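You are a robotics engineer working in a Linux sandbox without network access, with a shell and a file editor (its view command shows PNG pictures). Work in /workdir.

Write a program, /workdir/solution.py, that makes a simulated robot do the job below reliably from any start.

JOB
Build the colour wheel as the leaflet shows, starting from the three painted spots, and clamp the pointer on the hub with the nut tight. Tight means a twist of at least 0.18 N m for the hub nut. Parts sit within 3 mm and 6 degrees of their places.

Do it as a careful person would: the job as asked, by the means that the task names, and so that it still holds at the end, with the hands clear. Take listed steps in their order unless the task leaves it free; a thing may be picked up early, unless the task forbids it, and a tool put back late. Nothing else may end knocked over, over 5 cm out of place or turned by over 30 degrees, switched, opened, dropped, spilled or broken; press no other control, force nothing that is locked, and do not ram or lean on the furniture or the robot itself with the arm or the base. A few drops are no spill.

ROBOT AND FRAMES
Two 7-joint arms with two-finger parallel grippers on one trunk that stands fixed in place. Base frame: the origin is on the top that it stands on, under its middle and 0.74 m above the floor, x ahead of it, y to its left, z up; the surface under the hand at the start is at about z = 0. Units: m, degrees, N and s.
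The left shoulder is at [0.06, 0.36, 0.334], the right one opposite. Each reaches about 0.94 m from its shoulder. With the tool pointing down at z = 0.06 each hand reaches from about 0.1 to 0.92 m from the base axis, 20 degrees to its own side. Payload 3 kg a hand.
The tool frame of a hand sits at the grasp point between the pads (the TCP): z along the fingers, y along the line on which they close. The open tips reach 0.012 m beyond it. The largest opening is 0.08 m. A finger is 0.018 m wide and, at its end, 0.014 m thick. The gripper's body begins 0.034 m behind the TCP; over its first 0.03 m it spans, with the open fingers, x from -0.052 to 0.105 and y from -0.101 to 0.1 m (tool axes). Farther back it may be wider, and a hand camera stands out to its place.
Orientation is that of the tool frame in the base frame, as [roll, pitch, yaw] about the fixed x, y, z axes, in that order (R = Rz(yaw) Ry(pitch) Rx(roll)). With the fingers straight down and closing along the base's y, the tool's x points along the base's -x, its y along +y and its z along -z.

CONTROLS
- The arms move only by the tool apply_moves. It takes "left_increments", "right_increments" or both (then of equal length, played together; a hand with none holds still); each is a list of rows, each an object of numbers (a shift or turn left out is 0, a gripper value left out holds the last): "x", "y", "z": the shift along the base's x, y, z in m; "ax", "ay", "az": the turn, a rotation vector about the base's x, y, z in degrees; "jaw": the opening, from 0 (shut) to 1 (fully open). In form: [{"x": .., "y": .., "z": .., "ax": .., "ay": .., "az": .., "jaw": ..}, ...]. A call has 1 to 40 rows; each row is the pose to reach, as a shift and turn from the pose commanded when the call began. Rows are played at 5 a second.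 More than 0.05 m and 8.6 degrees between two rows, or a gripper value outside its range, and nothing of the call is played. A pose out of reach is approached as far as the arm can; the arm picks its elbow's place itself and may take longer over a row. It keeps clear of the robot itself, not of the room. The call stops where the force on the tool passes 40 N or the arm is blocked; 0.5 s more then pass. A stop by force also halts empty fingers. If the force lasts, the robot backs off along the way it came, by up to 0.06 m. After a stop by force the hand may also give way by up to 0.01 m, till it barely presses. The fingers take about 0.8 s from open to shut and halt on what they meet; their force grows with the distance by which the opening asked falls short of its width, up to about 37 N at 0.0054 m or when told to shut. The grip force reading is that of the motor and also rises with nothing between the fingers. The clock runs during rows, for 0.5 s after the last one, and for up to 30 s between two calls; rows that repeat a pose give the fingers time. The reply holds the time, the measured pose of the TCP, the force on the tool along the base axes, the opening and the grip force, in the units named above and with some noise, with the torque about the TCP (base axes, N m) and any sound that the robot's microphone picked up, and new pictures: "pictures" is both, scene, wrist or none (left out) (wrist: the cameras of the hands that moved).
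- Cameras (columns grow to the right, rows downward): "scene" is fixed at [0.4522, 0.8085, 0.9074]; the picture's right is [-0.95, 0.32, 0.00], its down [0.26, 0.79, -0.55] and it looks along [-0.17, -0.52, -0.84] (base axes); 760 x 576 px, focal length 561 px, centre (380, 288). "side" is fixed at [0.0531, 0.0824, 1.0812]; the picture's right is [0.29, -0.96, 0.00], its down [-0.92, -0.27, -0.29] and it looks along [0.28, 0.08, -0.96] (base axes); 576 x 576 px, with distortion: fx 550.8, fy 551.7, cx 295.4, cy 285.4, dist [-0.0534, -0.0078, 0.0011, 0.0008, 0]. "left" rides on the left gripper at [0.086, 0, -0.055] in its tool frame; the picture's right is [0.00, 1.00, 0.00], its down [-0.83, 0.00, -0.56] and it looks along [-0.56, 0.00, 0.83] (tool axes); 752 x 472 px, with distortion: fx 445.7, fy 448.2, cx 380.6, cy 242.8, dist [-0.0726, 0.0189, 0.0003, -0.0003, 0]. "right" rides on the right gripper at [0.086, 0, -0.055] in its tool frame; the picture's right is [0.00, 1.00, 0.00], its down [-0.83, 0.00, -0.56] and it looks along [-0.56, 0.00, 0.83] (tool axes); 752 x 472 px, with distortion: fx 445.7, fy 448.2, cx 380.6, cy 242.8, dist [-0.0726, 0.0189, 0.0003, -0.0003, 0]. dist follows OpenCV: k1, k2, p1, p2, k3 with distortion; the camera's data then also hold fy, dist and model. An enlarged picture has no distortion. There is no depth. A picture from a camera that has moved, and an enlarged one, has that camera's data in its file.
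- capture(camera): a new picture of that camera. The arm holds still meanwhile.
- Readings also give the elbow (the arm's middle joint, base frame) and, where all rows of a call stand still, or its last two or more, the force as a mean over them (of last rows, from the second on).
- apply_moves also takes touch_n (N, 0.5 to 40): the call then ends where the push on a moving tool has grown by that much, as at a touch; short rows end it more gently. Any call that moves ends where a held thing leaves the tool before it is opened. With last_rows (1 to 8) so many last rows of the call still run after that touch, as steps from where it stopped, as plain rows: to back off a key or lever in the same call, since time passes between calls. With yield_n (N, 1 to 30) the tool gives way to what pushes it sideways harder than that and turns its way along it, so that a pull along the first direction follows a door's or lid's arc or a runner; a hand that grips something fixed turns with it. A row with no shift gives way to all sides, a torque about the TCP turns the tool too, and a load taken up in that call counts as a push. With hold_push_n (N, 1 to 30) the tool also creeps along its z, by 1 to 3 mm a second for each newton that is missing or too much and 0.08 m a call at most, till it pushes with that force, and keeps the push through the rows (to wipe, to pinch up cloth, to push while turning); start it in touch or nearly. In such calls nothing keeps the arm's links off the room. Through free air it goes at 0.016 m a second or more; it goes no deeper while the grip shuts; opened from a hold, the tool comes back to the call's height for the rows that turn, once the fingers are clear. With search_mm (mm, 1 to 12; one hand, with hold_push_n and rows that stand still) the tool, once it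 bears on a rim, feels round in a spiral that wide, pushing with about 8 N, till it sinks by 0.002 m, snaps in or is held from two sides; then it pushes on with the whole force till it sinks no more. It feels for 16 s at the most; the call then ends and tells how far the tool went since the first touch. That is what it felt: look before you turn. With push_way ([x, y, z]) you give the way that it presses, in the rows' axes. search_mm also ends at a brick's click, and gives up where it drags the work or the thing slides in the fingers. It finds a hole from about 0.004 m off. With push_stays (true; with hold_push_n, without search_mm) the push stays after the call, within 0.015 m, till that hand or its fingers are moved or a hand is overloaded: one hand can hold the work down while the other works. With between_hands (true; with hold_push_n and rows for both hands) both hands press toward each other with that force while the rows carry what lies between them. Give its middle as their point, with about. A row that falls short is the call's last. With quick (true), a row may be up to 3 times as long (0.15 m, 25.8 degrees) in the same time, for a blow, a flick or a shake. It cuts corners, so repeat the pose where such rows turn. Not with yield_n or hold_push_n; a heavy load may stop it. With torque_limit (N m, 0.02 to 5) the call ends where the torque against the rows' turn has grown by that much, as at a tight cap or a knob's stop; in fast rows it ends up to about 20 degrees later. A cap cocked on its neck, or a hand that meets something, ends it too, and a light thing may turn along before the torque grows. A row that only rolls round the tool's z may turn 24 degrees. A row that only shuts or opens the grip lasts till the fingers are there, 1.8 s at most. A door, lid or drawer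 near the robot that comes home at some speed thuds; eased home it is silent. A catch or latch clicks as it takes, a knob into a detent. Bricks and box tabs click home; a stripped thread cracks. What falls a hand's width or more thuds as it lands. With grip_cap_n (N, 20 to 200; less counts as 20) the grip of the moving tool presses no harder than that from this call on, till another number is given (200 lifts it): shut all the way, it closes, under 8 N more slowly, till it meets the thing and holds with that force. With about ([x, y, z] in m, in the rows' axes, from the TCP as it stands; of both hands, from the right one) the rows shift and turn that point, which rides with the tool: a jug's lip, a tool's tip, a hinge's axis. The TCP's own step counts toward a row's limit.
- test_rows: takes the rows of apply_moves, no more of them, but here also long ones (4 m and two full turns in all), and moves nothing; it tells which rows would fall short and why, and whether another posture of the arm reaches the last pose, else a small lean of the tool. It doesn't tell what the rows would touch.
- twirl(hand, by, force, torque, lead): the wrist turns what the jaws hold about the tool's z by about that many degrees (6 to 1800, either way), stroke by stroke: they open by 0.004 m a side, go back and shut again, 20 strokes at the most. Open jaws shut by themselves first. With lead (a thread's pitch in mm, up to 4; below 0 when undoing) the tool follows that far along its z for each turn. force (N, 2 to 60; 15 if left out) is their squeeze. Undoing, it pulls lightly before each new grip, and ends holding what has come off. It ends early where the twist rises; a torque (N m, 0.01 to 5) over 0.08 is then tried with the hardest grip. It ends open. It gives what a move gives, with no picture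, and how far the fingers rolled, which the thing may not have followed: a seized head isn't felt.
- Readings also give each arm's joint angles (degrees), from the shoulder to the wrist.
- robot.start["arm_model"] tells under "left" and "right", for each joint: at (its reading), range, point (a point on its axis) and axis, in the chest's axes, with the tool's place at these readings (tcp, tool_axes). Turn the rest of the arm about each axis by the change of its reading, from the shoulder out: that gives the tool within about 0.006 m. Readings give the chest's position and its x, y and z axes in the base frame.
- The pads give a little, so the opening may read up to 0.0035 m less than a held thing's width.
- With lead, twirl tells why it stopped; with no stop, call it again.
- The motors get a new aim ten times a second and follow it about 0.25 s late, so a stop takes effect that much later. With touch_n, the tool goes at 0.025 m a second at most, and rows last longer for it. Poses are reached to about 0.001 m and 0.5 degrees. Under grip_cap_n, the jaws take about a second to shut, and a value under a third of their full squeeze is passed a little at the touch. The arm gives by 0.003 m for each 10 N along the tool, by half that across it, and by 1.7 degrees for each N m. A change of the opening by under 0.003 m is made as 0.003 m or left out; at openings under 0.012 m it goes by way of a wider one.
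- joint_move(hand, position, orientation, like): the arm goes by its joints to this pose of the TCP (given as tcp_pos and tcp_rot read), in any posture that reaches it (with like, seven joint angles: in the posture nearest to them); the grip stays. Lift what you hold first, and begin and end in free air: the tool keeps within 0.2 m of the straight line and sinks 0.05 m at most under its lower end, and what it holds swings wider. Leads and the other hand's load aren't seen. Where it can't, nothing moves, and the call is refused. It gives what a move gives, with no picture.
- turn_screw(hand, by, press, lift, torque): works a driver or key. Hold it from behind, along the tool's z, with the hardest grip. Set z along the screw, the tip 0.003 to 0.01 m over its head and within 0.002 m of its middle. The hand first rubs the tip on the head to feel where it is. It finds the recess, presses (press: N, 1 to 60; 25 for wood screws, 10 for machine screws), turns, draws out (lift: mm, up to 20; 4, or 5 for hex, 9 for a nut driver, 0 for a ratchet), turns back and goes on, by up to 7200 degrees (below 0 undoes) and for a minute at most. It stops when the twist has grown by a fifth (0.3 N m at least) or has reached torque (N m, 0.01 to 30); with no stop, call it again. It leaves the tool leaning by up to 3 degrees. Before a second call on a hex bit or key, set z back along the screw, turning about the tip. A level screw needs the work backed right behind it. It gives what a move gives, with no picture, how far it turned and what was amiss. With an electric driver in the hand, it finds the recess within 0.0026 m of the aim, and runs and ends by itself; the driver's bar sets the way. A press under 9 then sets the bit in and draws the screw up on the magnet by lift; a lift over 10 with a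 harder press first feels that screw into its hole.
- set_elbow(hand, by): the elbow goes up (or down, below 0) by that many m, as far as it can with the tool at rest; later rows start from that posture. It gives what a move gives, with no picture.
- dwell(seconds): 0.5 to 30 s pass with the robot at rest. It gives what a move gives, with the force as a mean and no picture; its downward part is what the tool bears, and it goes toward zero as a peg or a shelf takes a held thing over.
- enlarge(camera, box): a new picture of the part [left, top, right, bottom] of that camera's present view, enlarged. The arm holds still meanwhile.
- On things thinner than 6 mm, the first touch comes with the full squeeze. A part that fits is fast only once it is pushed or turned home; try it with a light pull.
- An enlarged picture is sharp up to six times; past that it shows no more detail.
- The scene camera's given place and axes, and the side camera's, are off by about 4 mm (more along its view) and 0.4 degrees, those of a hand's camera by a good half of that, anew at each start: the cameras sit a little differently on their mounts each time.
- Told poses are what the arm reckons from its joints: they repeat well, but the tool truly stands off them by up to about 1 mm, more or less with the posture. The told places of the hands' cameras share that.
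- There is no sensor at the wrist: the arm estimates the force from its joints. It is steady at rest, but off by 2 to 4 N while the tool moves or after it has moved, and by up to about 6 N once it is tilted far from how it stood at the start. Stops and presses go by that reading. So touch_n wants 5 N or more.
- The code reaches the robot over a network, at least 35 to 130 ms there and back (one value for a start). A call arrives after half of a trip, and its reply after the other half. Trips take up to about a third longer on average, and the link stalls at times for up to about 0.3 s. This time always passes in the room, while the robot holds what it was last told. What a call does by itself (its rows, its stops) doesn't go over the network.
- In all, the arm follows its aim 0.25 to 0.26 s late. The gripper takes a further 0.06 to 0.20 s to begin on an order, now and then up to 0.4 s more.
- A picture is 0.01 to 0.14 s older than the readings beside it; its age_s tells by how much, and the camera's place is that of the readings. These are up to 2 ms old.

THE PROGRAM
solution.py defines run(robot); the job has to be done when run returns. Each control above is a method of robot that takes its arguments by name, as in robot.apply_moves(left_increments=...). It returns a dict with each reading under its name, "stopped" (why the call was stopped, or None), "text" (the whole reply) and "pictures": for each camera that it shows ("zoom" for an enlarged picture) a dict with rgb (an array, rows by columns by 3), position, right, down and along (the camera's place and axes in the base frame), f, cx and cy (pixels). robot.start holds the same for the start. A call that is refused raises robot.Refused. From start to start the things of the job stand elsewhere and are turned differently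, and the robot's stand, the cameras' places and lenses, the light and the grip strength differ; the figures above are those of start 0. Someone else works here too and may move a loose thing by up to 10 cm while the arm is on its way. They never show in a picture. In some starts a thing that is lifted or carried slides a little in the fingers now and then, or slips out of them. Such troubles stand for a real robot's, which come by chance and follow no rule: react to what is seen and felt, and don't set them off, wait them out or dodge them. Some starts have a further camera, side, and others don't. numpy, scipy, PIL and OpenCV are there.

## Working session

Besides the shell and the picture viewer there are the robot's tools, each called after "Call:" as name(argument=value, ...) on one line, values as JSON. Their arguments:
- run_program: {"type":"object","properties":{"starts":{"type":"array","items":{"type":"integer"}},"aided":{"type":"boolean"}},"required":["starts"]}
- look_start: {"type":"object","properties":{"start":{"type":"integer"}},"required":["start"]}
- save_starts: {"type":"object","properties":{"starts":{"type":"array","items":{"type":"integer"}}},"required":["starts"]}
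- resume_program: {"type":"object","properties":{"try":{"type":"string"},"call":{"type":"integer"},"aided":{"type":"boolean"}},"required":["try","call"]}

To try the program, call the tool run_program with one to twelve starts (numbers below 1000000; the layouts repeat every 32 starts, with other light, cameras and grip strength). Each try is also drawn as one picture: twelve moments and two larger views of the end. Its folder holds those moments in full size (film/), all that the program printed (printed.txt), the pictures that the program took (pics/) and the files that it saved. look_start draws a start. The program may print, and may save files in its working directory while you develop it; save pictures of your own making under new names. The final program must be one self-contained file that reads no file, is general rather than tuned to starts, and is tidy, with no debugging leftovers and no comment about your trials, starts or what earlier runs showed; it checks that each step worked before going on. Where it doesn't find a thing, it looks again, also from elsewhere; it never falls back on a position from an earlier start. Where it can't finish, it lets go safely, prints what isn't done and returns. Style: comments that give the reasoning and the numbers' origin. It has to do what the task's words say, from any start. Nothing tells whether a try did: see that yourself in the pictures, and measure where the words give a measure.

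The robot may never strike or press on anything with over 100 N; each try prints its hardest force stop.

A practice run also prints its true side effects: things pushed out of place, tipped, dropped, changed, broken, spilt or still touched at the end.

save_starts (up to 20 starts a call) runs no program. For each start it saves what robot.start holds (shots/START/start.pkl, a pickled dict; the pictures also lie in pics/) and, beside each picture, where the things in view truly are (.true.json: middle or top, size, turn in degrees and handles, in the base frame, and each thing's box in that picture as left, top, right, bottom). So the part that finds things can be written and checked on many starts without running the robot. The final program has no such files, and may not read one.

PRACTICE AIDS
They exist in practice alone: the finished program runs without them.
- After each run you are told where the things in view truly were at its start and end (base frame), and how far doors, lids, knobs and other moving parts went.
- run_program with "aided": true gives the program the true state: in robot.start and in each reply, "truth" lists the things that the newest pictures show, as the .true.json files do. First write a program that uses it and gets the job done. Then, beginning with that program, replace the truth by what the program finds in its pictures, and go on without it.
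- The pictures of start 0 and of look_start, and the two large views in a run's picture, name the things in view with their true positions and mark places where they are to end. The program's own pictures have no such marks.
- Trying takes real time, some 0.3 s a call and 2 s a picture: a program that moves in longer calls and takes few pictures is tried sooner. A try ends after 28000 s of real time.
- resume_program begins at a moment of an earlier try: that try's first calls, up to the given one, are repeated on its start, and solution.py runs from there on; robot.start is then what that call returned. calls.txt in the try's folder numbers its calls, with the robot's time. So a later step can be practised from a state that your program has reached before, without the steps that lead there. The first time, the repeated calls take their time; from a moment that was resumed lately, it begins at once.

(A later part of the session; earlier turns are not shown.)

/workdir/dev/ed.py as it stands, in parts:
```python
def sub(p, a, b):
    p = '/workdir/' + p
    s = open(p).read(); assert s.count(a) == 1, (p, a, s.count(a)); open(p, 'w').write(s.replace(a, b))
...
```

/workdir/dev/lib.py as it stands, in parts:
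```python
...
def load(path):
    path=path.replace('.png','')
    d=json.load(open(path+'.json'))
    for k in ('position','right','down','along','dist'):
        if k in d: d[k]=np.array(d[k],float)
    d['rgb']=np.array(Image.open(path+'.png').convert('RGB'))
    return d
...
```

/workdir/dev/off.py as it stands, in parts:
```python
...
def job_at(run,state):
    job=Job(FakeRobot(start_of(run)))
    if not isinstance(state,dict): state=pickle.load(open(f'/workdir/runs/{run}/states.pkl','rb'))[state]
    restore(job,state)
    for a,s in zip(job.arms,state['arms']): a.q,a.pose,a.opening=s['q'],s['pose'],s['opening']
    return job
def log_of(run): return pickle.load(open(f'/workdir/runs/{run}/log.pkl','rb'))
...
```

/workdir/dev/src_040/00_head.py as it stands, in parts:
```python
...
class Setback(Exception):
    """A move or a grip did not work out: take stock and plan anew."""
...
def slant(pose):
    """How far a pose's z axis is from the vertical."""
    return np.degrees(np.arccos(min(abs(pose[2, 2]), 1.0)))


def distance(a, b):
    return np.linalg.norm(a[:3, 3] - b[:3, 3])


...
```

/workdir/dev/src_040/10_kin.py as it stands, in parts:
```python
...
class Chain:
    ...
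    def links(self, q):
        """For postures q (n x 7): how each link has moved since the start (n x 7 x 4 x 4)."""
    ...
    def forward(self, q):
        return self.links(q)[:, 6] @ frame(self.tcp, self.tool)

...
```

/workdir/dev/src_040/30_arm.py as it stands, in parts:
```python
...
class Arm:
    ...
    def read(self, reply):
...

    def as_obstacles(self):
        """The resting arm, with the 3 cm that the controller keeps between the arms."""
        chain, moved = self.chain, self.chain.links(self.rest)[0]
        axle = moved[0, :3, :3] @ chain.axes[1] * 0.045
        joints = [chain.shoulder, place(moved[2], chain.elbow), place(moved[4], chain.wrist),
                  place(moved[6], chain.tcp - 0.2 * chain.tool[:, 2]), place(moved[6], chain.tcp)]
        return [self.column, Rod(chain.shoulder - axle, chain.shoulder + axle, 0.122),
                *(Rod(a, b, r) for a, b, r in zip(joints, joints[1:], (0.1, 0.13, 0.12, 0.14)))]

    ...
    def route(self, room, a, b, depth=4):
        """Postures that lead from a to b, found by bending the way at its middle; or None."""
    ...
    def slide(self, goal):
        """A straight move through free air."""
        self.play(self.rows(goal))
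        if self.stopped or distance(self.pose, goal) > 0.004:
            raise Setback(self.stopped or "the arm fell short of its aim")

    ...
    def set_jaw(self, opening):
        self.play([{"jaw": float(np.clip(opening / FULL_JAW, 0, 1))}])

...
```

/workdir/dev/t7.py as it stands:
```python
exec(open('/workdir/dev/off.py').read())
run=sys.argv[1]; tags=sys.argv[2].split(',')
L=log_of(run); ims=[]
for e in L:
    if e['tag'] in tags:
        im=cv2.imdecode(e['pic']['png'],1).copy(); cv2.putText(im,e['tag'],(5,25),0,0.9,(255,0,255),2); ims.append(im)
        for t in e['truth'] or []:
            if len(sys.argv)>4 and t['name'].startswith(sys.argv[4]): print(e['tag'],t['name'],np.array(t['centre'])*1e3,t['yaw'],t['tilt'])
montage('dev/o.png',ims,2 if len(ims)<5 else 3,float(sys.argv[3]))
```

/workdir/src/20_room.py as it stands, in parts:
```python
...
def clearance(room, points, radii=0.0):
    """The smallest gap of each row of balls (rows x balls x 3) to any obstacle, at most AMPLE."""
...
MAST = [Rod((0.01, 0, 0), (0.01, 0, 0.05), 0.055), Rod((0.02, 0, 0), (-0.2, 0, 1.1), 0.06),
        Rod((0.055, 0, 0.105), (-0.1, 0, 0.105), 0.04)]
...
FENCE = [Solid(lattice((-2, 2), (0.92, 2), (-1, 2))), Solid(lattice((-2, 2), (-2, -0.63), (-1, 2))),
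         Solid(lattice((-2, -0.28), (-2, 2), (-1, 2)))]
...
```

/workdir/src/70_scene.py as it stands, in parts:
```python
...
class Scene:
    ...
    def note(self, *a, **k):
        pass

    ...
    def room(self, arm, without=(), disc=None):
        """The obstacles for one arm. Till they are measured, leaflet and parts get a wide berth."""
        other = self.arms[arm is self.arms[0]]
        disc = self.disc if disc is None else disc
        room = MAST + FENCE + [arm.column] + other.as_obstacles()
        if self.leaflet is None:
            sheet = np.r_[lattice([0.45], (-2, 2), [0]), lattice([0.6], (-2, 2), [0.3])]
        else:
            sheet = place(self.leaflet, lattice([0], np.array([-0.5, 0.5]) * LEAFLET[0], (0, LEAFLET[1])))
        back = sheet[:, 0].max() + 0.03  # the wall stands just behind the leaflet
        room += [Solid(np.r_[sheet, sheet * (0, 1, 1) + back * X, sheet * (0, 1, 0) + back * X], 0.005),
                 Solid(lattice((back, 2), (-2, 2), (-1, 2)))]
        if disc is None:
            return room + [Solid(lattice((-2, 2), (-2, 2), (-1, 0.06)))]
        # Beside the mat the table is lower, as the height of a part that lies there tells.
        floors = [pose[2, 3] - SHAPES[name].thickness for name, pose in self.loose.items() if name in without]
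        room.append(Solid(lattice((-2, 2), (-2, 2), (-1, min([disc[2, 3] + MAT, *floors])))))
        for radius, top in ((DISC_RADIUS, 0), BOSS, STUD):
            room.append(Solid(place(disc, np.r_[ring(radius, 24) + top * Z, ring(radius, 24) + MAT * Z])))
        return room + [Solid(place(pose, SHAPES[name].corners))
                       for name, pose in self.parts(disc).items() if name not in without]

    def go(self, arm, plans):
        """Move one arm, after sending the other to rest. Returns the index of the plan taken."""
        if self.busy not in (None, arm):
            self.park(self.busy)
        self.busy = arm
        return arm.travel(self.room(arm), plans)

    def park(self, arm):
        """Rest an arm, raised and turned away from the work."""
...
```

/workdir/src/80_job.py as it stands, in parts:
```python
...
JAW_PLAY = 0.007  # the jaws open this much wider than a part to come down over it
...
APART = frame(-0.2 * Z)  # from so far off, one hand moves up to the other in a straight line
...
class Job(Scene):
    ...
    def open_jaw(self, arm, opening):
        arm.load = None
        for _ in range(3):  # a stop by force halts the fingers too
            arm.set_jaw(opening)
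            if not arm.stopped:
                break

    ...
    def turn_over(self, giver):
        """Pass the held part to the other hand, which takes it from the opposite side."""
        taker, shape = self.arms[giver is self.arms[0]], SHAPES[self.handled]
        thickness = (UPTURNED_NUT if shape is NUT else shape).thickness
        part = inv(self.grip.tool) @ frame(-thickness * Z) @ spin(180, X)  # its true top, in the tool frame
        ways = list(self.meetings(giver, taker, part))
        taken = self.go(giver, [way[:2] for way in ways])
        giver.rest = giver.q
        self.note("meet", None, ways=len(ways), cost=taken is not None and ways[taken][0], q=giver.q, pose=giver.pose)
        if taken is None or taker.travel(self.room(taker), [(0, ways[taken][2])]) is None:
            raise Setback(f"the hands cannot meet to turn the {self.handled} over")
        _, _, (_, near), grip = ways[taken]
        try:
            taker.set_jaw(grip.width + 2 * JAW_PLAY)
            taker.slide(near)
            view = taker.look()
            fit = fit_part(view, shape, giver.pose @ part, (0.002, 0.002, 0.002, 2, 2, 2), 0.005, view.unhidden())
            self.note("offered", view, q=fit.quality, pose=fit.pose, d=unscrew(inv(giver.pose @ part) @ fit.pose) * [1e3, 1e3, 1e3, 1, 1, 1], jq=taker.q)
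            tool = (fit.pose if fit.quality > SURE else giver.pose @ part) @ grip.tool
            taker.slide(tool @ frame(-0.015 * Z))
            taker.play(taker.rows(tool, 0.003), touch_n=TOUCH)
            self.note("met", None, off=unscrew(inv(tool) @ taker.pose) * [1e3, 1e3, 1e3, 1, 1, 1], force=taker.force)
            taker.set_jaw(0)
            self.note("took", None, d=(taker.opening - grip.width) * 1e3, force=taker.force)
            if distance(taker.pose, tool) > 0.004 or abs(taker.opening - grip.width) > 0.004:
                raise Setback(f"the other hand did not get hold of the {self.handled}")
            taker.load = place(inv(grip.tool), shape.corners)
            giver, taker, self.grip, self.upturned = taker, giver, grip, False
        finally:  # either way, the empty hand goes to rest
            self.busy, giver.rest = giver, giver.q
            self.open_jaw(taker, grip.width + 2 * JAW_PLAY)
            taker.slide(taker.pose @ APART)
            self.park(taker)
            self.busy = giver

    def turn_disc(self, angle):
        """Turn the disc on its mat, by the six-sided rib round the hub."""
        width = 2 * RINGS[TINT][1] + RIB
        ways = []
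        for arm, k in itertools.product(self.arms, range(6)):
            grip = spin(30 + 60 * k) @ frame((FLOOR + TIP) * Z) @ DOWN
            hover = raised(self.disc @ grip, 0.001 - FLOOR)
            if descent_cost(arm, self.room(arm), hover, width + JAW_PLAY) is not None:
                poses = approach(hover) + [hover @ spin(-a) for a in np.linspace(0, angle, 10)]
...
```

```bash
cd /workdir && cat > dev/e1.py <<'E'
exec(open('dev/ed.py').read())
P='src/80_job.py'
s=open(P).read()
a=s.index('        giver.rest = giver.q\n        self.note("meet"'); b=s.index('            taker.set_jaw(grip.width + 2 * JAW_PLAY)')
s=s[:a]+'''        self.note("meet", None, ways=len(ways), cost=taken is not None and ways[taken][0], q=giver.q, pose=giver.pose)
        if taken is None:
            raise Setback(f"the hands cannot meet to turn the {self.handled} over")
        _, _, line, grip = ways[taken]
        holder, self.busy = giver, taker
        try:
            if self.go(taker, [(0, line)]) is None:
                raise Setback(f"the other hand cannot come up to the {self.handled}")
'''+s[b:]
a=s.index('            giver, taker, self.grip, self.upturned = taker'); b=s.index('    def turn_disc(self, angle):')
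s=s[:a]+'''            holder, self.busy, self.grip, self.upturned = taker, giver, grip, False
        finally:  # either way, the hand without the part goes to rest
            self.open_jaw(self.busy, grip.width + 2 * JAW_PLAY)
            if distance(giver.pose, taker.pose) < 0.15:
                self.busy.slide(self.busy.pose @ APART)
            self.park(self.busy)
            self.busy = holder

'''+s[b:]
open(P,'w').write(s)
sub(P,'taker.slide(near)','taker.slide(line[1])')
P='src/30_arm.py'
sub(P,'''    def as_obstacles(self):
        """The resting arm, with the 3 cm that the controller keeps between the arms."""
        chain, moved = self.chain, self.chain.links(self.rest)[0]''','''    def as_obstacles(self, q):
        """The arm in a posture, with the 3 cm that the controller keeps between the arms."""
        chain, moved = self.chain, self.chain.links(q)[0]''')
P='src/70_scene.py'
sub(P,'''        room = MAST + FENCE + [arm.column] + other.as_obstacles()''','''        # A busy arm is sent to rest before the other one moves.
        room = MAST + FENCE + [arm.column] + other.as_obstacles(other.rest if other is self.busy else other.q)''')
E
python3 dev/e1.py; grep -E "offered|held|nut pose|stroke" runs/044_start13/notes.txt | cut -c1-200 | sed -n 4,22p;  python3 dev/t7.py 044_start13 151,187,240,229 0.7
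```

```text
86 200s c50 offered q=0.92 pose=(361.4,24.1,190.2 h0.1 s78.3) d=[1.07 -2.41 2.63 -2.19 -0.12 -0.63] jq=[-7.10 20 17 158 102 94 18]
103 239s c53 part name=nut pose=(490.3,-14.4,20.8 h18.7 s1.3) cost=-1.90 q=1.20 tone=(42.29,0.66)
118 271s c60 offered q=0.78 pose=(428.5,-17.2,189.3 h-0.9 s89.0) d=[-2.12 -0.45 2.65 -1.23 -0.61 0.69] jq=[-11 16 22 148 99 81 -29]
129 294s c62 put name=nut pose=(435.1,-80.0,20.7 h0.0 s0.0) left=-5.85
151 336s c69 offered q=0.97 pose=(360.7,20.6,190.6 h0.8 s89.2) d=[-0.09 -0.90 2.54 -1.90 -0.62 -0.69] jq=[-31 12 44 159 100 79 56]
160 353s c69 held name=orange q=0.97 pose=(410.1,108.1,78.8 h-60.1 s0.1) d=[-0.24 0.13 -0.66 0.22 0.25 -0.16] TRUE err [0.08 1.07 1.34] yaw -0.1 tilt 2
162 355s c69 held name=orange q=0.97 pose=(409.5,108.4,40.8 h-60.2 s0.2) d=[0.14 0.25 -0.10 0.16 -0.09 -0.13] TRUE err [0.48 0.38 1.34] yaw -0.2 tilt 2
187 398s c76 offered q=0.94 pose=(359.1,-19.9,190.8 h-0.0 s88.8) d=[-0.34 0.67 0.55 1.41 -0.05 0.17] jq=[25 9.00 -12 159 104 89 -2.60]
197 421s c77 held name=primrose q=1.00 pose=(399.8,199.6,77.9 h0.3 s0.7) d=[0.55 -0.44 -0.48 0.68 0.05 0.18] TRUE err [0.82 0.64 1.42] yaw 0.3 tilt 1
199 424s c77 held name=primrose q=1.00 pose=(401.1,200.4,41.4 h-0.1 s0.5) d=[0.04 0.14 0.03 0.28 0.06 0.17] TRUE err [1.04 0.49 0.86] yaw -0.1 tilt 1
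217 456s c80 held name=pointer q=1.00 pose=(355.8,200.6,79.7 h0.2 s0.5) d=[0.09 0.27 -0.30 0.01 0.33 0.19]
219 458s c80 held name=pointer q=1.00 pose=(355.5,200.8,70.5 h0.2 s0.3) d=[-0.11 -0.09 0.06 0.03 -0.18 0.02]
240 494s c85 offered q=0.93 pose=(430.9,-18.2,189.6 h-178.2 s89.6) d=[0.07 0.58 3.27 -0.52 -0.50 -4.85] jq=[-11 16 22 148 99 81 61]
249 511s c85 held name=nut q=1.00 pose=(358.5,200.5,92.9 h29.9 s0.6) d=[3.49 -1.58 -2.52 -0.08 -1.00 -0.08]
251 513s c85 held name=nut q=1.00 pose=(355.1,199.8,78.8 h29.8 s0.1) d=[-0.21 0.11 0.49 -0.02 0.32 -0.08]
258 523s c86 nut pose=(355.0,199.8,61.7 h-5.1 s0.7) q=0.99 goal=(355.1,200.1,54.9 h-0.0 s0.1)
262 530s c86 stroke jaw=25.5 25.4 fast=False by=-119.71 off=[1.21 -0.53 -0.81] force=[-3.60 -7.60 8.50] q=[84 40 -23 107 23 38 82]
267 542s c86 stroke jaw=27.0 27.0 fast=False by=-120.01 off=[0.11 -0.23 0.05] force=[-3.70 -5.20 11] q=[84 40 -22 107 24 38 82]
272 554s c86 stroke jaw=27.0 26.9 fast=False by=-119.71 off=[0.11 -0.33 -0.48] force=[-4.20 -4.20 9.10] q=[84 40 -22 107 24 37 82]
```

View /workdir/dev/o.png

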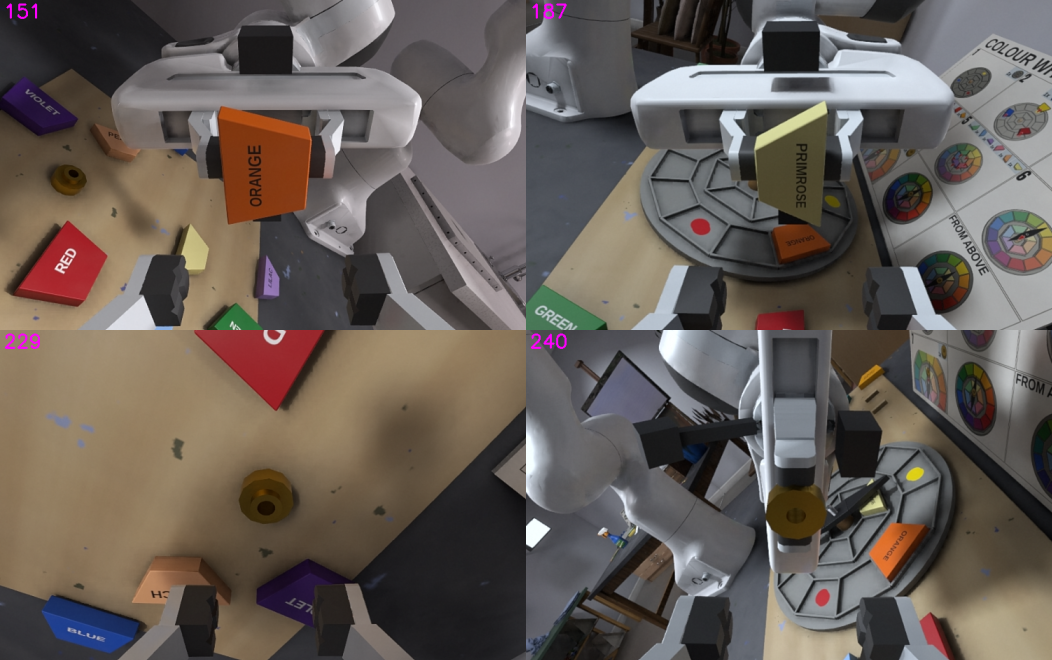

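```bash
cd /workdir && awk '$1>=44 && $1<=84' runs/042_start20/notes.txt | grep -v -E " check | part name" | cut -c1-200 | head -50; for d in runs/03[6-9]_* runs/04[0-2]*; do python3 - $d <<'E'
import sys,pickle,numpy as np
try:
    S=pickle.load(open(sys.argv[1]+'/states.pkl','rb')); k=sorted(S); p=np.array([S[i]['disc'][:2,3] for i in k])*1e3
    j=np.linalg.norm(np.diff(p,axis=0),axis=1); t=np.linalg.norm(p[-1]-p[0])
    if t>3.5: print(sys.argv[1], 'total %.1f'%t, [(k[i+1],round(float(j[i]),1)) for i in np.where(j>2.5)[0]])
except Exception as e: pass
E
done
```

```text
44 109s c43 down off=[0.41 0.26 0.37 -0.00 0.10 0.02] q=[27 29 8.30 133 -14 18 -82]
45 110s c43 shut d=-1.00 force=[-0.10 -0.40 3.50]
46 112s c43 state 
48 118s c43 held name=red q=1.00 pose=(253.3,204.6,78.3 h-120.3 s0.7) d=[0.36 2.32 -0.92 -0.76 -0.11 -0.18] TRUE err [1.25 -1.39 0.79] yaw -0.3 tilt 0
48 118s c43 disc n=107 q=0.93 step=[0.94 -0.28 0.50 0.02 0.01 -0.08]
49 119s c43 align off=[0.72 0.24 -0.23 0.01 0.24 -0.05]
50 120s c43 held name=red q=1.00 pose=(251.9,206.3,41.5 h-120.3 s0.3) d=[-0.04 0.05 0.41 0.00 -0.17 -0.06] TRUE err [0.81 -0.69 1.02] yaw -0.3 tilt 1
50 120s c43 disc n=62 q=0.94 step=[0.02 0.12 0.66 0.06 -0.02 0.02]
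51 120s c43 align off=[-1.21 0.35 0.53 0.04 -0.26 0.03]
52 122s c43 in left=0.79 off=[0.25 0.32 -0.79 -0.36 0.15 -0.07] force=[-1.00 -2.50 2.70] q=[72 37 -0.90 115 -0.40 28 102]
55 125s c43 disc n=175 q=0.97 step=[-0.07 0.12 0.29 -0.03 -0.14 -0.16]
55 125s c43 state 
55 125s c44 plan name=blue arm=left cost=30.00 firm=True
60 138s c46 pick name=blue q=1.00 pose=(168.6,-109.1,17.1 h-26.6 s0.0) TRUE err [-0.45 -0.06 -0.41] yaw 0.4 tilt 0
62 141s c46 down off=[0.12 -0.42 -0.96 -0.01 0.10 -0.07] q=[43 33 32 130 -43 36 -187]
63 143s c46 shut d=-42.00 force=[-1.00 -1.10 -0.80]
64 144s c46 SETBACK why=the fingers did not close on the blue
67 151s c47 disc n=353 q=0.99 step=[-0.77 0.63 0.29 0.04 0.02 0.04]
69 156s c50 state 
69 156s c51 plan name=blue arm=left cost=45.00 firm=True
72 163s c52 pick name=blue q=0.98 pose=(190.3,-57.2,19.1 h-26.0 s6.9) TRUE err [0.62 1.36 1.62] yaw -1.0 tilt 0
74 167s c52 down off=[-0.74 -0.16 -0.27 0.05 -0.13 0.16] q=[71 23 2.00 141 -10 25 -34]
75 168s c52 shut d=-1.00 force=[-2.10 -2.80 0.00]
76 170s c52 state 
76 170s c52 refusal why=it found no way there; nothing moved q=[4.77 16 -24 152 -161 -29 -188]
76 170s c52 refusal why=it found no way there; nothing moved q=[24 15 -16 149 -115 -10 -142]
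77 173s c52 split share=0.50 q=[37 15 -10 148 -84 2.00 -112] goal=[4.77 16 -24 152 -161 -29 -188]
79 178s c52 held name=blue q=1.00 pose=(251.1,392.6,74.7 h120.4 s7.7) d=[0.35 -0.75 -2.77 7.61 -0.32 0.51] TRUE err [0.31 0.23 -0.73] yaw -0.6 tilt 8
79 178s c53 disc few n=22
79 178s c53 SETBACK why=the disc is not where it was
80 180s c53 refusal why=it found no way there; nothing moved q=[6.49 -16 -17 161 -2.69 41 100]
80 180s c53 refusal why=it found no way there; nothing moved q=[7.55 -7.66 -20 159 -51 19 15]
80 180s c53 refusal why=it found no way there; nothing moved q=[8.25 -2.22 -23 157 -83 4.18 -42]
80 180s c53 refusal why=it found no way there; nothing moved q=[8.95 3.23 -25 155 -116 -11 -98]
81 182s c53 split share=0.15 q=[13 7.40 -31 154 -138 -22 -143] goal=[6.49 -16 -17 161 -2.69 41 100]
81 182s c53 refusal why=it found no way there; nothing moved q=[6.49 -16 -17 161 -2.69 41 100]
81 182s c53 refusal why=it found no way there; nothing moved q=[8.48 -8.86 -21 159 -43 22 27]
81 182s c53 refusal why=it found no way there; nothing moved q=[9.80 -4.22 -24 158 -71 9.58 -21]
81 182s c53 refusal why=it found no way there; nothing moved q=[11 0.43 -27 156 -98 -3.01 -70]
82 184s c53 split share=0.15 q=[15 4.10 -32 156 -116 -13 -109] goal=[6.49 -16 -17 161 -2.69 41 100]
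82 184s c53 refusal why=it found no way there; nothing moved q=[6.49 -16 -17 161 -2.69 41 100]
82 184s c53 refusal why=it found no way there; nothing moved q=[9.08 -9.85 -21 160 -37 25 37]
82 184s c53 refusal why=it found no way there; nothing moved q=[11 -5.87 -24 158 -59 14 -4.60]
82 184s c53 refusal why=it found no way there; nothing moved q=[13 -1.88 -28 157 -82 3.43 -46]
83 186s c53 split share=0.15 q=[16 1.30 -32 156 -100 -4.90 -77] goal=[6.49 -16 -17 161 -2.69 41 100]
83 186s c53 refusal why=it found no way there; nothing moved q=[6.49 -16 -17 161 -2.69 41 100]
83 186s c53 refusal why=it found no way there; nothing moved q=[9.29 -11 -21 160 -32 27 47]
83 186s c53 refusal why=it found no way there; nothing moved q=[11 -7.27 -24 159 -51 18 12]
83 186s c53 refusal why=it found no way there; nothing moved q=[13 -3.84 -27 158 -71 8.89 -24]
84 187s c53 split share=0.15 q=[16 -1.40 -31 157 -85 2.20 -50] goal=[6.49 -16 -17 161 -2.69 41 100]
runs/037_start15 total 3.8 [(600, 2.8)]
runs/037_start4 total 3.7 []
runs/037_start5 total 4.0 [(95, 3.4), (168, 3.0), (288, 2.7)]
runs/038_start11 total 6.3 [(204, 5.0)]
runs/038_start4 total 4.1 [(540, 6.5)]
runs/039_start18 total 3.5 []
runs/039_start21 total 4.6 [(343, 3.7), (669, 2.5)]
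runs/039_start31 total 5.9 []
runs/040_start10 total 4.1 [(81, 3.1), (597, 3.4)]
runs/040_start37 total 4.2 [(312, 2.7)]
runs/042_start19 total 3.8 [(275, 2.5)]
runs/042_start20 total 23.6 [(69, 2.6), (91, 23.8)]
runs/042_start31 total 10.0 [(161, 8.6)]
runs/042_start6 total 3.9 [(159, 3.1)]
```

```bash
cd /workdir && awk '$1>=85 && $1<=100' runs/042_start20/notes.txt | grep -v -E " check | part name|refusal" | cut -c1-200 | head -24; python3 dev/t7.py 042_start20 67,79,$(python3 -c "
exec(open('dev/off.py').read())
print(','.join([e['tag'] for e in log_of('042_start20') if 80<int(e['tag'])<100][:2]))") 0.7 colour; sed -n 76,92p runs/042_start20/calls.txt;  awk '$1>=143 && $1<=161' runs/042_start31/notes.txt | grep -v -E " check | part name|refusal" | cut -c1-180 | head -24
```

```text
91 207s c55 disc n=222 q=0.95 step=[-1.41 1.67 0.76 0.01 -0.01 0.25]
91 207s c55 state 
95 217s c57 put name=blue pose=(186.2,-60.0,18.0 h0.0 s0.0) left=-2.04 TRUE err [0.25 0.00 0.46] yaw 1.0 tilt 1
97 220s c57 state 
97 220s c58 plan name=blue arm=left cost=45.00 firm=True
67 colour wheel disc [305. 300.  28.] -90.0 0
79 colour wheel disc [287. 316.  28.] -88.0 0
87 colour wheel disc [287. 316.  28.] -88.0 0
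89 colour wheel disc [287. 316.  28.] -88.0 0
76 169.5 s apply_moves
77 172.9 s joint_move
78 177.3 s joint_move
79 178.1 s apply_moves
80 179.5 s apply_moves
81 181.8 s joint_move
82 183.8 s joint_move
83 185.6 s joint_move
84 187.4 s joint_move
85 192.2 s joint_move
86 199.3 s joint_move
87 200.1 s apply_moves
88 202.4 s joint_move
89 203.2 s apply_moves
90 205.9 s joint_move
91 206.7 s apply_moves
92 211.7 s joint_move
144 287s c59 disc n=366 q=0.99 step=[-0.62 -0.61 0.55 -0.01 -0.04 0.71]
146 290s c62 state 
146 290s c62 plan name=green arm=left cost=0.00 firm=True
150 306s c64 pick name=green q=0.89 pose=(199.6,98.6,16.9 h-95.0 s0.0)
152 310s c64 down off=[0.20 -0.15 -1.17 -0.00 -0.00 0.08] q=[73 26 -20 144 -145 -15 16]
153 311s c64 shut d=-1.20 force=[-0.30 -0.10 0.50]
154 312s c64 state 
155 315s c64 split share=0.30 q=[62 14 -24 148 -111 -12 7.00] goal=[-3.28 4.61 1.66 161 -0.43 15 -50]
156 317s c64 split share=0.50 q=[30 9.30 -12 154 -56 1.20 -21] goal=[-3.28 4.61 1.66 161 -0.43 15 -50]
158 320s c64 held name=green q=1.00 pose=(432.8,369.9,78.4 h41.4 s0.9) d=[-0.17 0.44 -0.50 0.91 0.03 0.21]
158 320s c64 disc n=120 q=0.20 step=[-0.67 -0.55 0.48 0.04 0.02 0.71]
158 320s c64 SETBACK why=the disc is not where it was
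161 326s c65 disc n=306 q=1.00 step=[-1.60 1.18 0.11 0.02 0.12 -1.12]
161 326s c65 state 
```

View /workdir/dev/o.png

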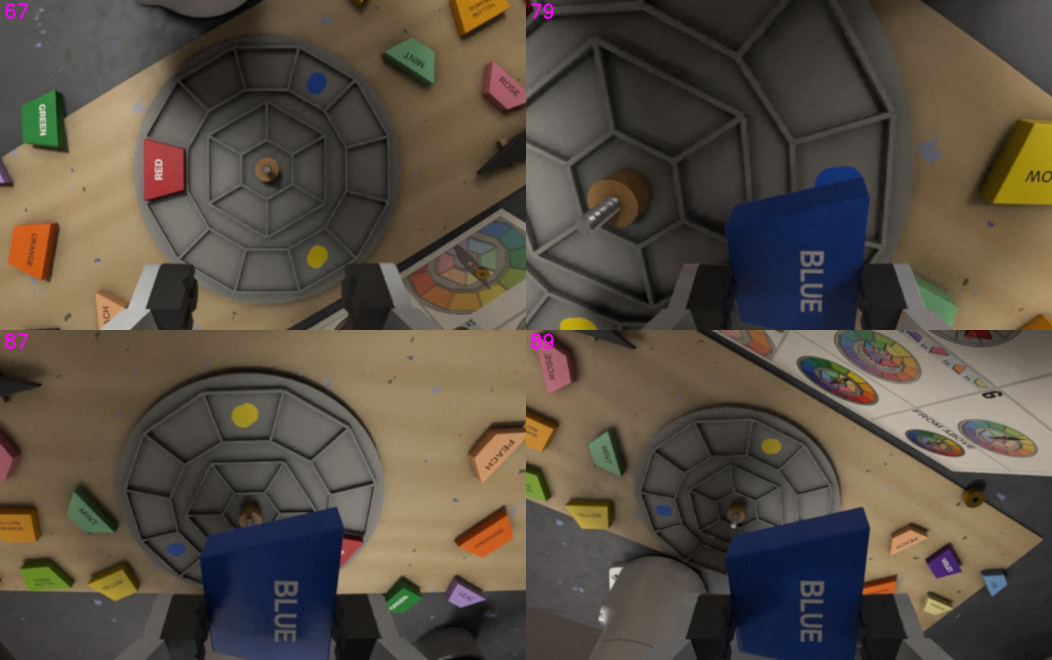

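```bash
cd /workdir && cat > dev/t25.py <<'E'
exec(open('dev/off.py').read())
def show(run,call,qs):
    job=job_at(run,call); arm=job.busy; room=job.room(arm); qs=[arm.q]+[np.array(q,float) for q in qs]
    stud=[t for t in room if isinstance(t,Solid) and abs(t.high[2]-0.0522)<0.002 and np.ptp([t.low[0],t.high[0]])<0.01]
    for a,b in zip(qs,qs[1:]):
        q=np.linspace(a,b,16); print(run,'all ',(arm.clearance(room,q)*1e3).round()); print('   stud',(arm.clearance(stud,q)*1e3).round()); print('   z   ',(arm.chain.forward(q)[:,2,3]*1e3).round())
show('042_start20',76,[[4.77,16,-24,152,-161,-29,-188]])
show('042_start31',154,[[62,14,-24,148,-111,-12,7],[-3.28,4.61,1.66,161,-0.43,15,-50]])
E
python3 dev/t25.py; grep -E "^15[4-8] " runs/042_start31/notes.txt | cut -c1-170
```

```text
042_start20 all  [20. 30. 30. 30. 30. 30. 30. 30. 30. 30. 26. 24. 19.  6. 18.  5.]
   stud [30. 30. 30. 30. 30. 30. 30. 30. 30. 30. 30. 30. 19.  6. 18. 30.]
   z    [86. 86. 86. 87. 87. 86. 84. 81. 78. 74. 71. 70. 70. 72. 77. 86.]
042_start31 all  [30. 30. 30. 30. 30. 30. 30. 30. 30. 30. 30. 30. 30. 30. 30. 30.]
   stud [30. 30. 30. 30. 30. 30. 30. 30. 30. 30. 30. 30. 30. 30. 30. 30.]
   z    [85. 84. 83. 82. 82. 82. 82. 82. 82. 83. 84. 84. 85. 86. 87. 88.]
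042_start31 all  [30. 30. 30. 30. 30. 30. 30. 30. 30. 30. 30. 30. 30. 30. 30. 30.]
   stud [30. 30. 30. 30. 30. 30. 30. 30. 30. 30. 30. 30. 30. 30. 30. 30.]
   z    [88. 90. 93. 95. 96. 97. 98. 98. 98. 96. 95. 93. 91. 88. 85. 83.]
154 312s c64 state 
154 312s c64 refusal why=it found no way there; nothing moved q=[-3.28 4.61 1.66 161 -0.43 15 -50]
154 312s c64 refusal why=it found no way there; nothing moved q=[25 8.54 -9.52 156 -46 3.25 -27]
154 312s c64 refusal why=it found no way there; nothing moved q=[44 11 -17 152 -77 -4.42 -11]
155 315s c64 split share=0.30 q=[62 14 -24 148 -111 -12 7.00] goal=[-3.28 4.61 1.66 161 -0.43 15 -50]
155 315s c64 refusal why=it found no way there; nothing moved q=[-3.28 4.61 1.66 161 -0.43 15 -50]
155 315s c64 refusal why=it found no way there; nothing moved q=[16 7.43 -5.92 157 -34 6.70 -33]
156 317s c64 split share=0.50 q=[30 9.30 -12 154 -56 1.20 -21] goal=[-3.28 4.61 1.66 161 -0.43 15 -50]
158 320s c64 held name=green q=1.00 pose=(432.8,369.9,78.4 h41.4 s0.9) d=[-0.17 0.44 -0.50 0.91 0.03 0.21]
158 320s c64 disc n=120 q=0.20 step=[-0.67 -0.55 0.48 0.04 0.02 0.71]
158 320s c64 SETBACK why=the disc is not where it was
```

```bash
cd /workdir && awk '$1>=136 && $1<=150' runs/042_start31/notes.txt | cut -c1-200; sed -n 136,152p runs/042_start31/calls.txt | tr '\n' ';'; python3 dev/t7.py 042_start31 144,146,150,158,161 0.6 colour
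```

```text
136 272s c58 down off=[-0.17 -0.15 0.39 -0.20 0.00 -0.29] q=[58 25 1.10 142 -2.10 12 103]
137 273s c58 shut d=-1.00 force=[0.70 -1.60 0.80]
138 274s c58 state 
139 276s c58 DROP name=orange where=way at=(360.5,169.2,85.5 h-178.7 s0.3)
141 279s c58 SETBACK why=a part slipped out of the fingers
144 287s c59 disc n=366 q=0.99 step=[-0.62 -0.61 0.55 -0.01 -0.04 0.71]
146 290s c62 part name=orange pose=(362.5,150.1,22.9 h-85.0 s3.2) cost=0.30 q=1.20 tone=(20.54,0.74) TRUE err [-0.27 0.37 -1.59] yaw 0.0 tilt 24
146 290s c62 part name=sky pose=(464.7,95.6,16.3 h3.5 s1.3) cost=-1.45 q=1.20 tone=(-142.74,0.39) TRUE err [-0.36 -0.52 -1.19] yaw -0.5 tilt 0
146 290s c62 part name=nut pose=(503.7,30.6,21.0 h6.6 s1.4) cost=-1.34 q=1.19 tone=(44.29,0.68)
146 290s c62 state 
146 290s c62 plan name=green arm=left cost=0.00 firm=True
150 306s c63 part name=green pose=(199.6,98.6,16.9 h-95.0 s1.5) cost=-0.02 q=1.09 tone=(134.32,0.38)
150 306s c64 pick name=green q=0.89 pose=(199.6,98.6,16.9 h-95.0 s0.0)
136 271.7 s apply_moves;137 273.2 s apply_moves;138 274.4 s apply_moves;139 276.2 s joint_move;140 277.7 s apply_moves;141 279.1 s apply_moves;142 280.1 s apply_moves;143 286.0 s joint_move;144 286.8 s apply_moves;145 289.4 s joint_move;146 290.2 s apply_moves;147 298.4 s joint_move;148 303.5 s joint_move;149 304.7 s apply_moves;150 305.5 s apply_moves;151 308.1 s apply_moves;152 309.7 s apply_moves;144 colour wheel disc [354. 299.  28.] -109.0 0
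146 colour wheel disc [354. 299.  28.] -109.0 0
150 colour wheel disc [359. 292.  28.] -109.0 0
158 colour wheel disc [359. 292.  28.] -109.0 0
161 colour wheel disc [359. 292.  28.] -109.0 0
```

View /workdir/dev/o.png

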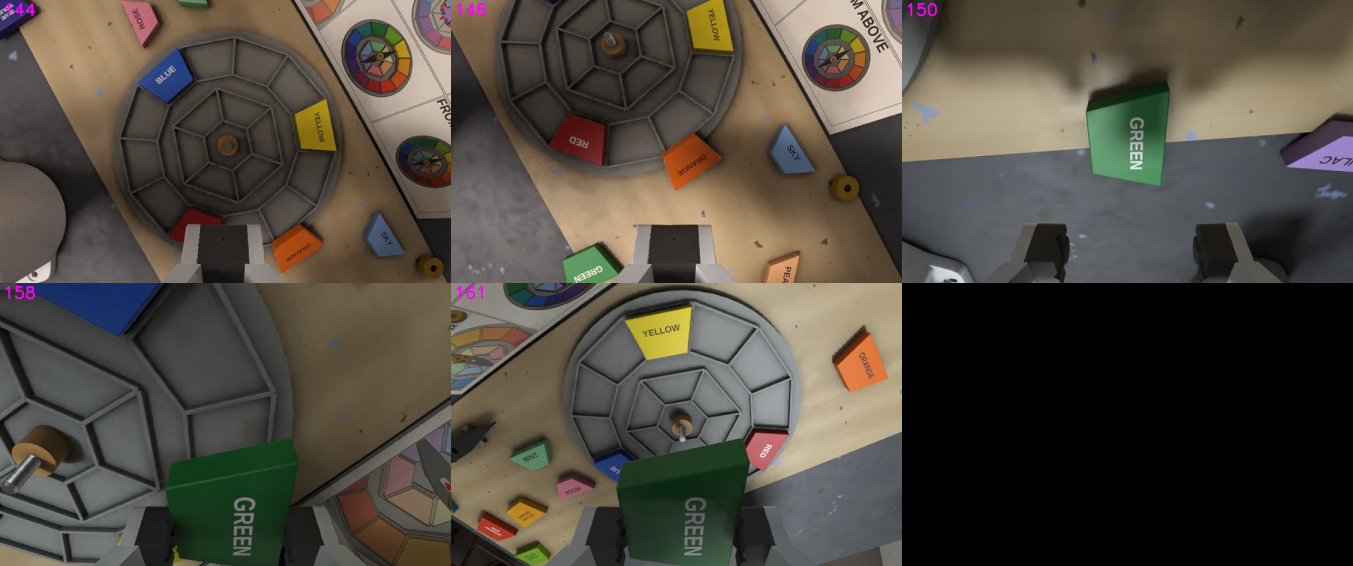

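```bash
cd /workdir && cat > dev/t26.py <<'E'
exec(open('dev/off.py').read())
run='042_start31'; job=job_at(run,146); print(job.busy.side,[a.q for a in job.arms])
e=[e for e in log_of(run) if e['tag']=='150'][0]; print(e['side'],e['q'])
arm=job.arms[0]; room=job.room(arm)
way=arm.route(room,arm.q,e['q']); a=arm.q
for b in way:
    q=np.linspace(a,b,20); P=arm.chain.forward(q); print(b,'\n all ',(arm.clearance(room,q)*1e3).round(),'\n x',(P[:,0,3]*1e3).round(),'\n y',(P[:,1,3]*1e3).round(),'\n z',(P[:,2,3]*1e3).round(),'\n tilt',np.array([slant(p) for p in P]).round()); a=b
E
python3 dev/t26.py; python3 dev/t7.py 042_start31 146,150,161 0.3 orange
```

```text
right [array([-70.5, -34.3,   0.4, 150.3,   0.2,  63.8,  -0.4]), array([  53.1,    6.7,    4. ,  143.2,  -18.3,   -4. , -164.6])]
left [  84.6   17.3  -30.7  143.9 -153.3  -24.    25.7]
[  84.6   17.3  -30.7  143.9 -153.3  -24.    25.7] 
 all  [30. 30. 30. 30. 30. 30. 30. 30. 30. 30. 30. 30. 30. 30. 30. 30. 30. 30. 30. 30.] 
 x [183. 213. 252. 297. 347. 398. 448. 493. 529. 552. 560. 553. 530. 493. 445. 391. 335. 281. 235. 199.] 
 y [698. 707. 711. 707. 694. 669. 631. 581. 520. 451. 377. 303. 233. 172. 124.  90.  72.  69.  79.  97.] 
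 z [340. 334. 329. 324. 318. 312. 303. 293. 280. 265. 247. 227. 206. 183. 161. 139. 120. 104.  92.  85.] 
 tilt [ 0.  7. 13. 19. 24. 29. 32. 36. 38. 39. 39. 39. 37. 34. 31. 26. 21. 15.  8.  2.]
146 orange hue tile [363. 150.  18.] -175.0 24
150 orange hue tile [321.  85.  11.] -170.0 0
161 orange hue tile [321.  85.  11.] -170.0 0
```

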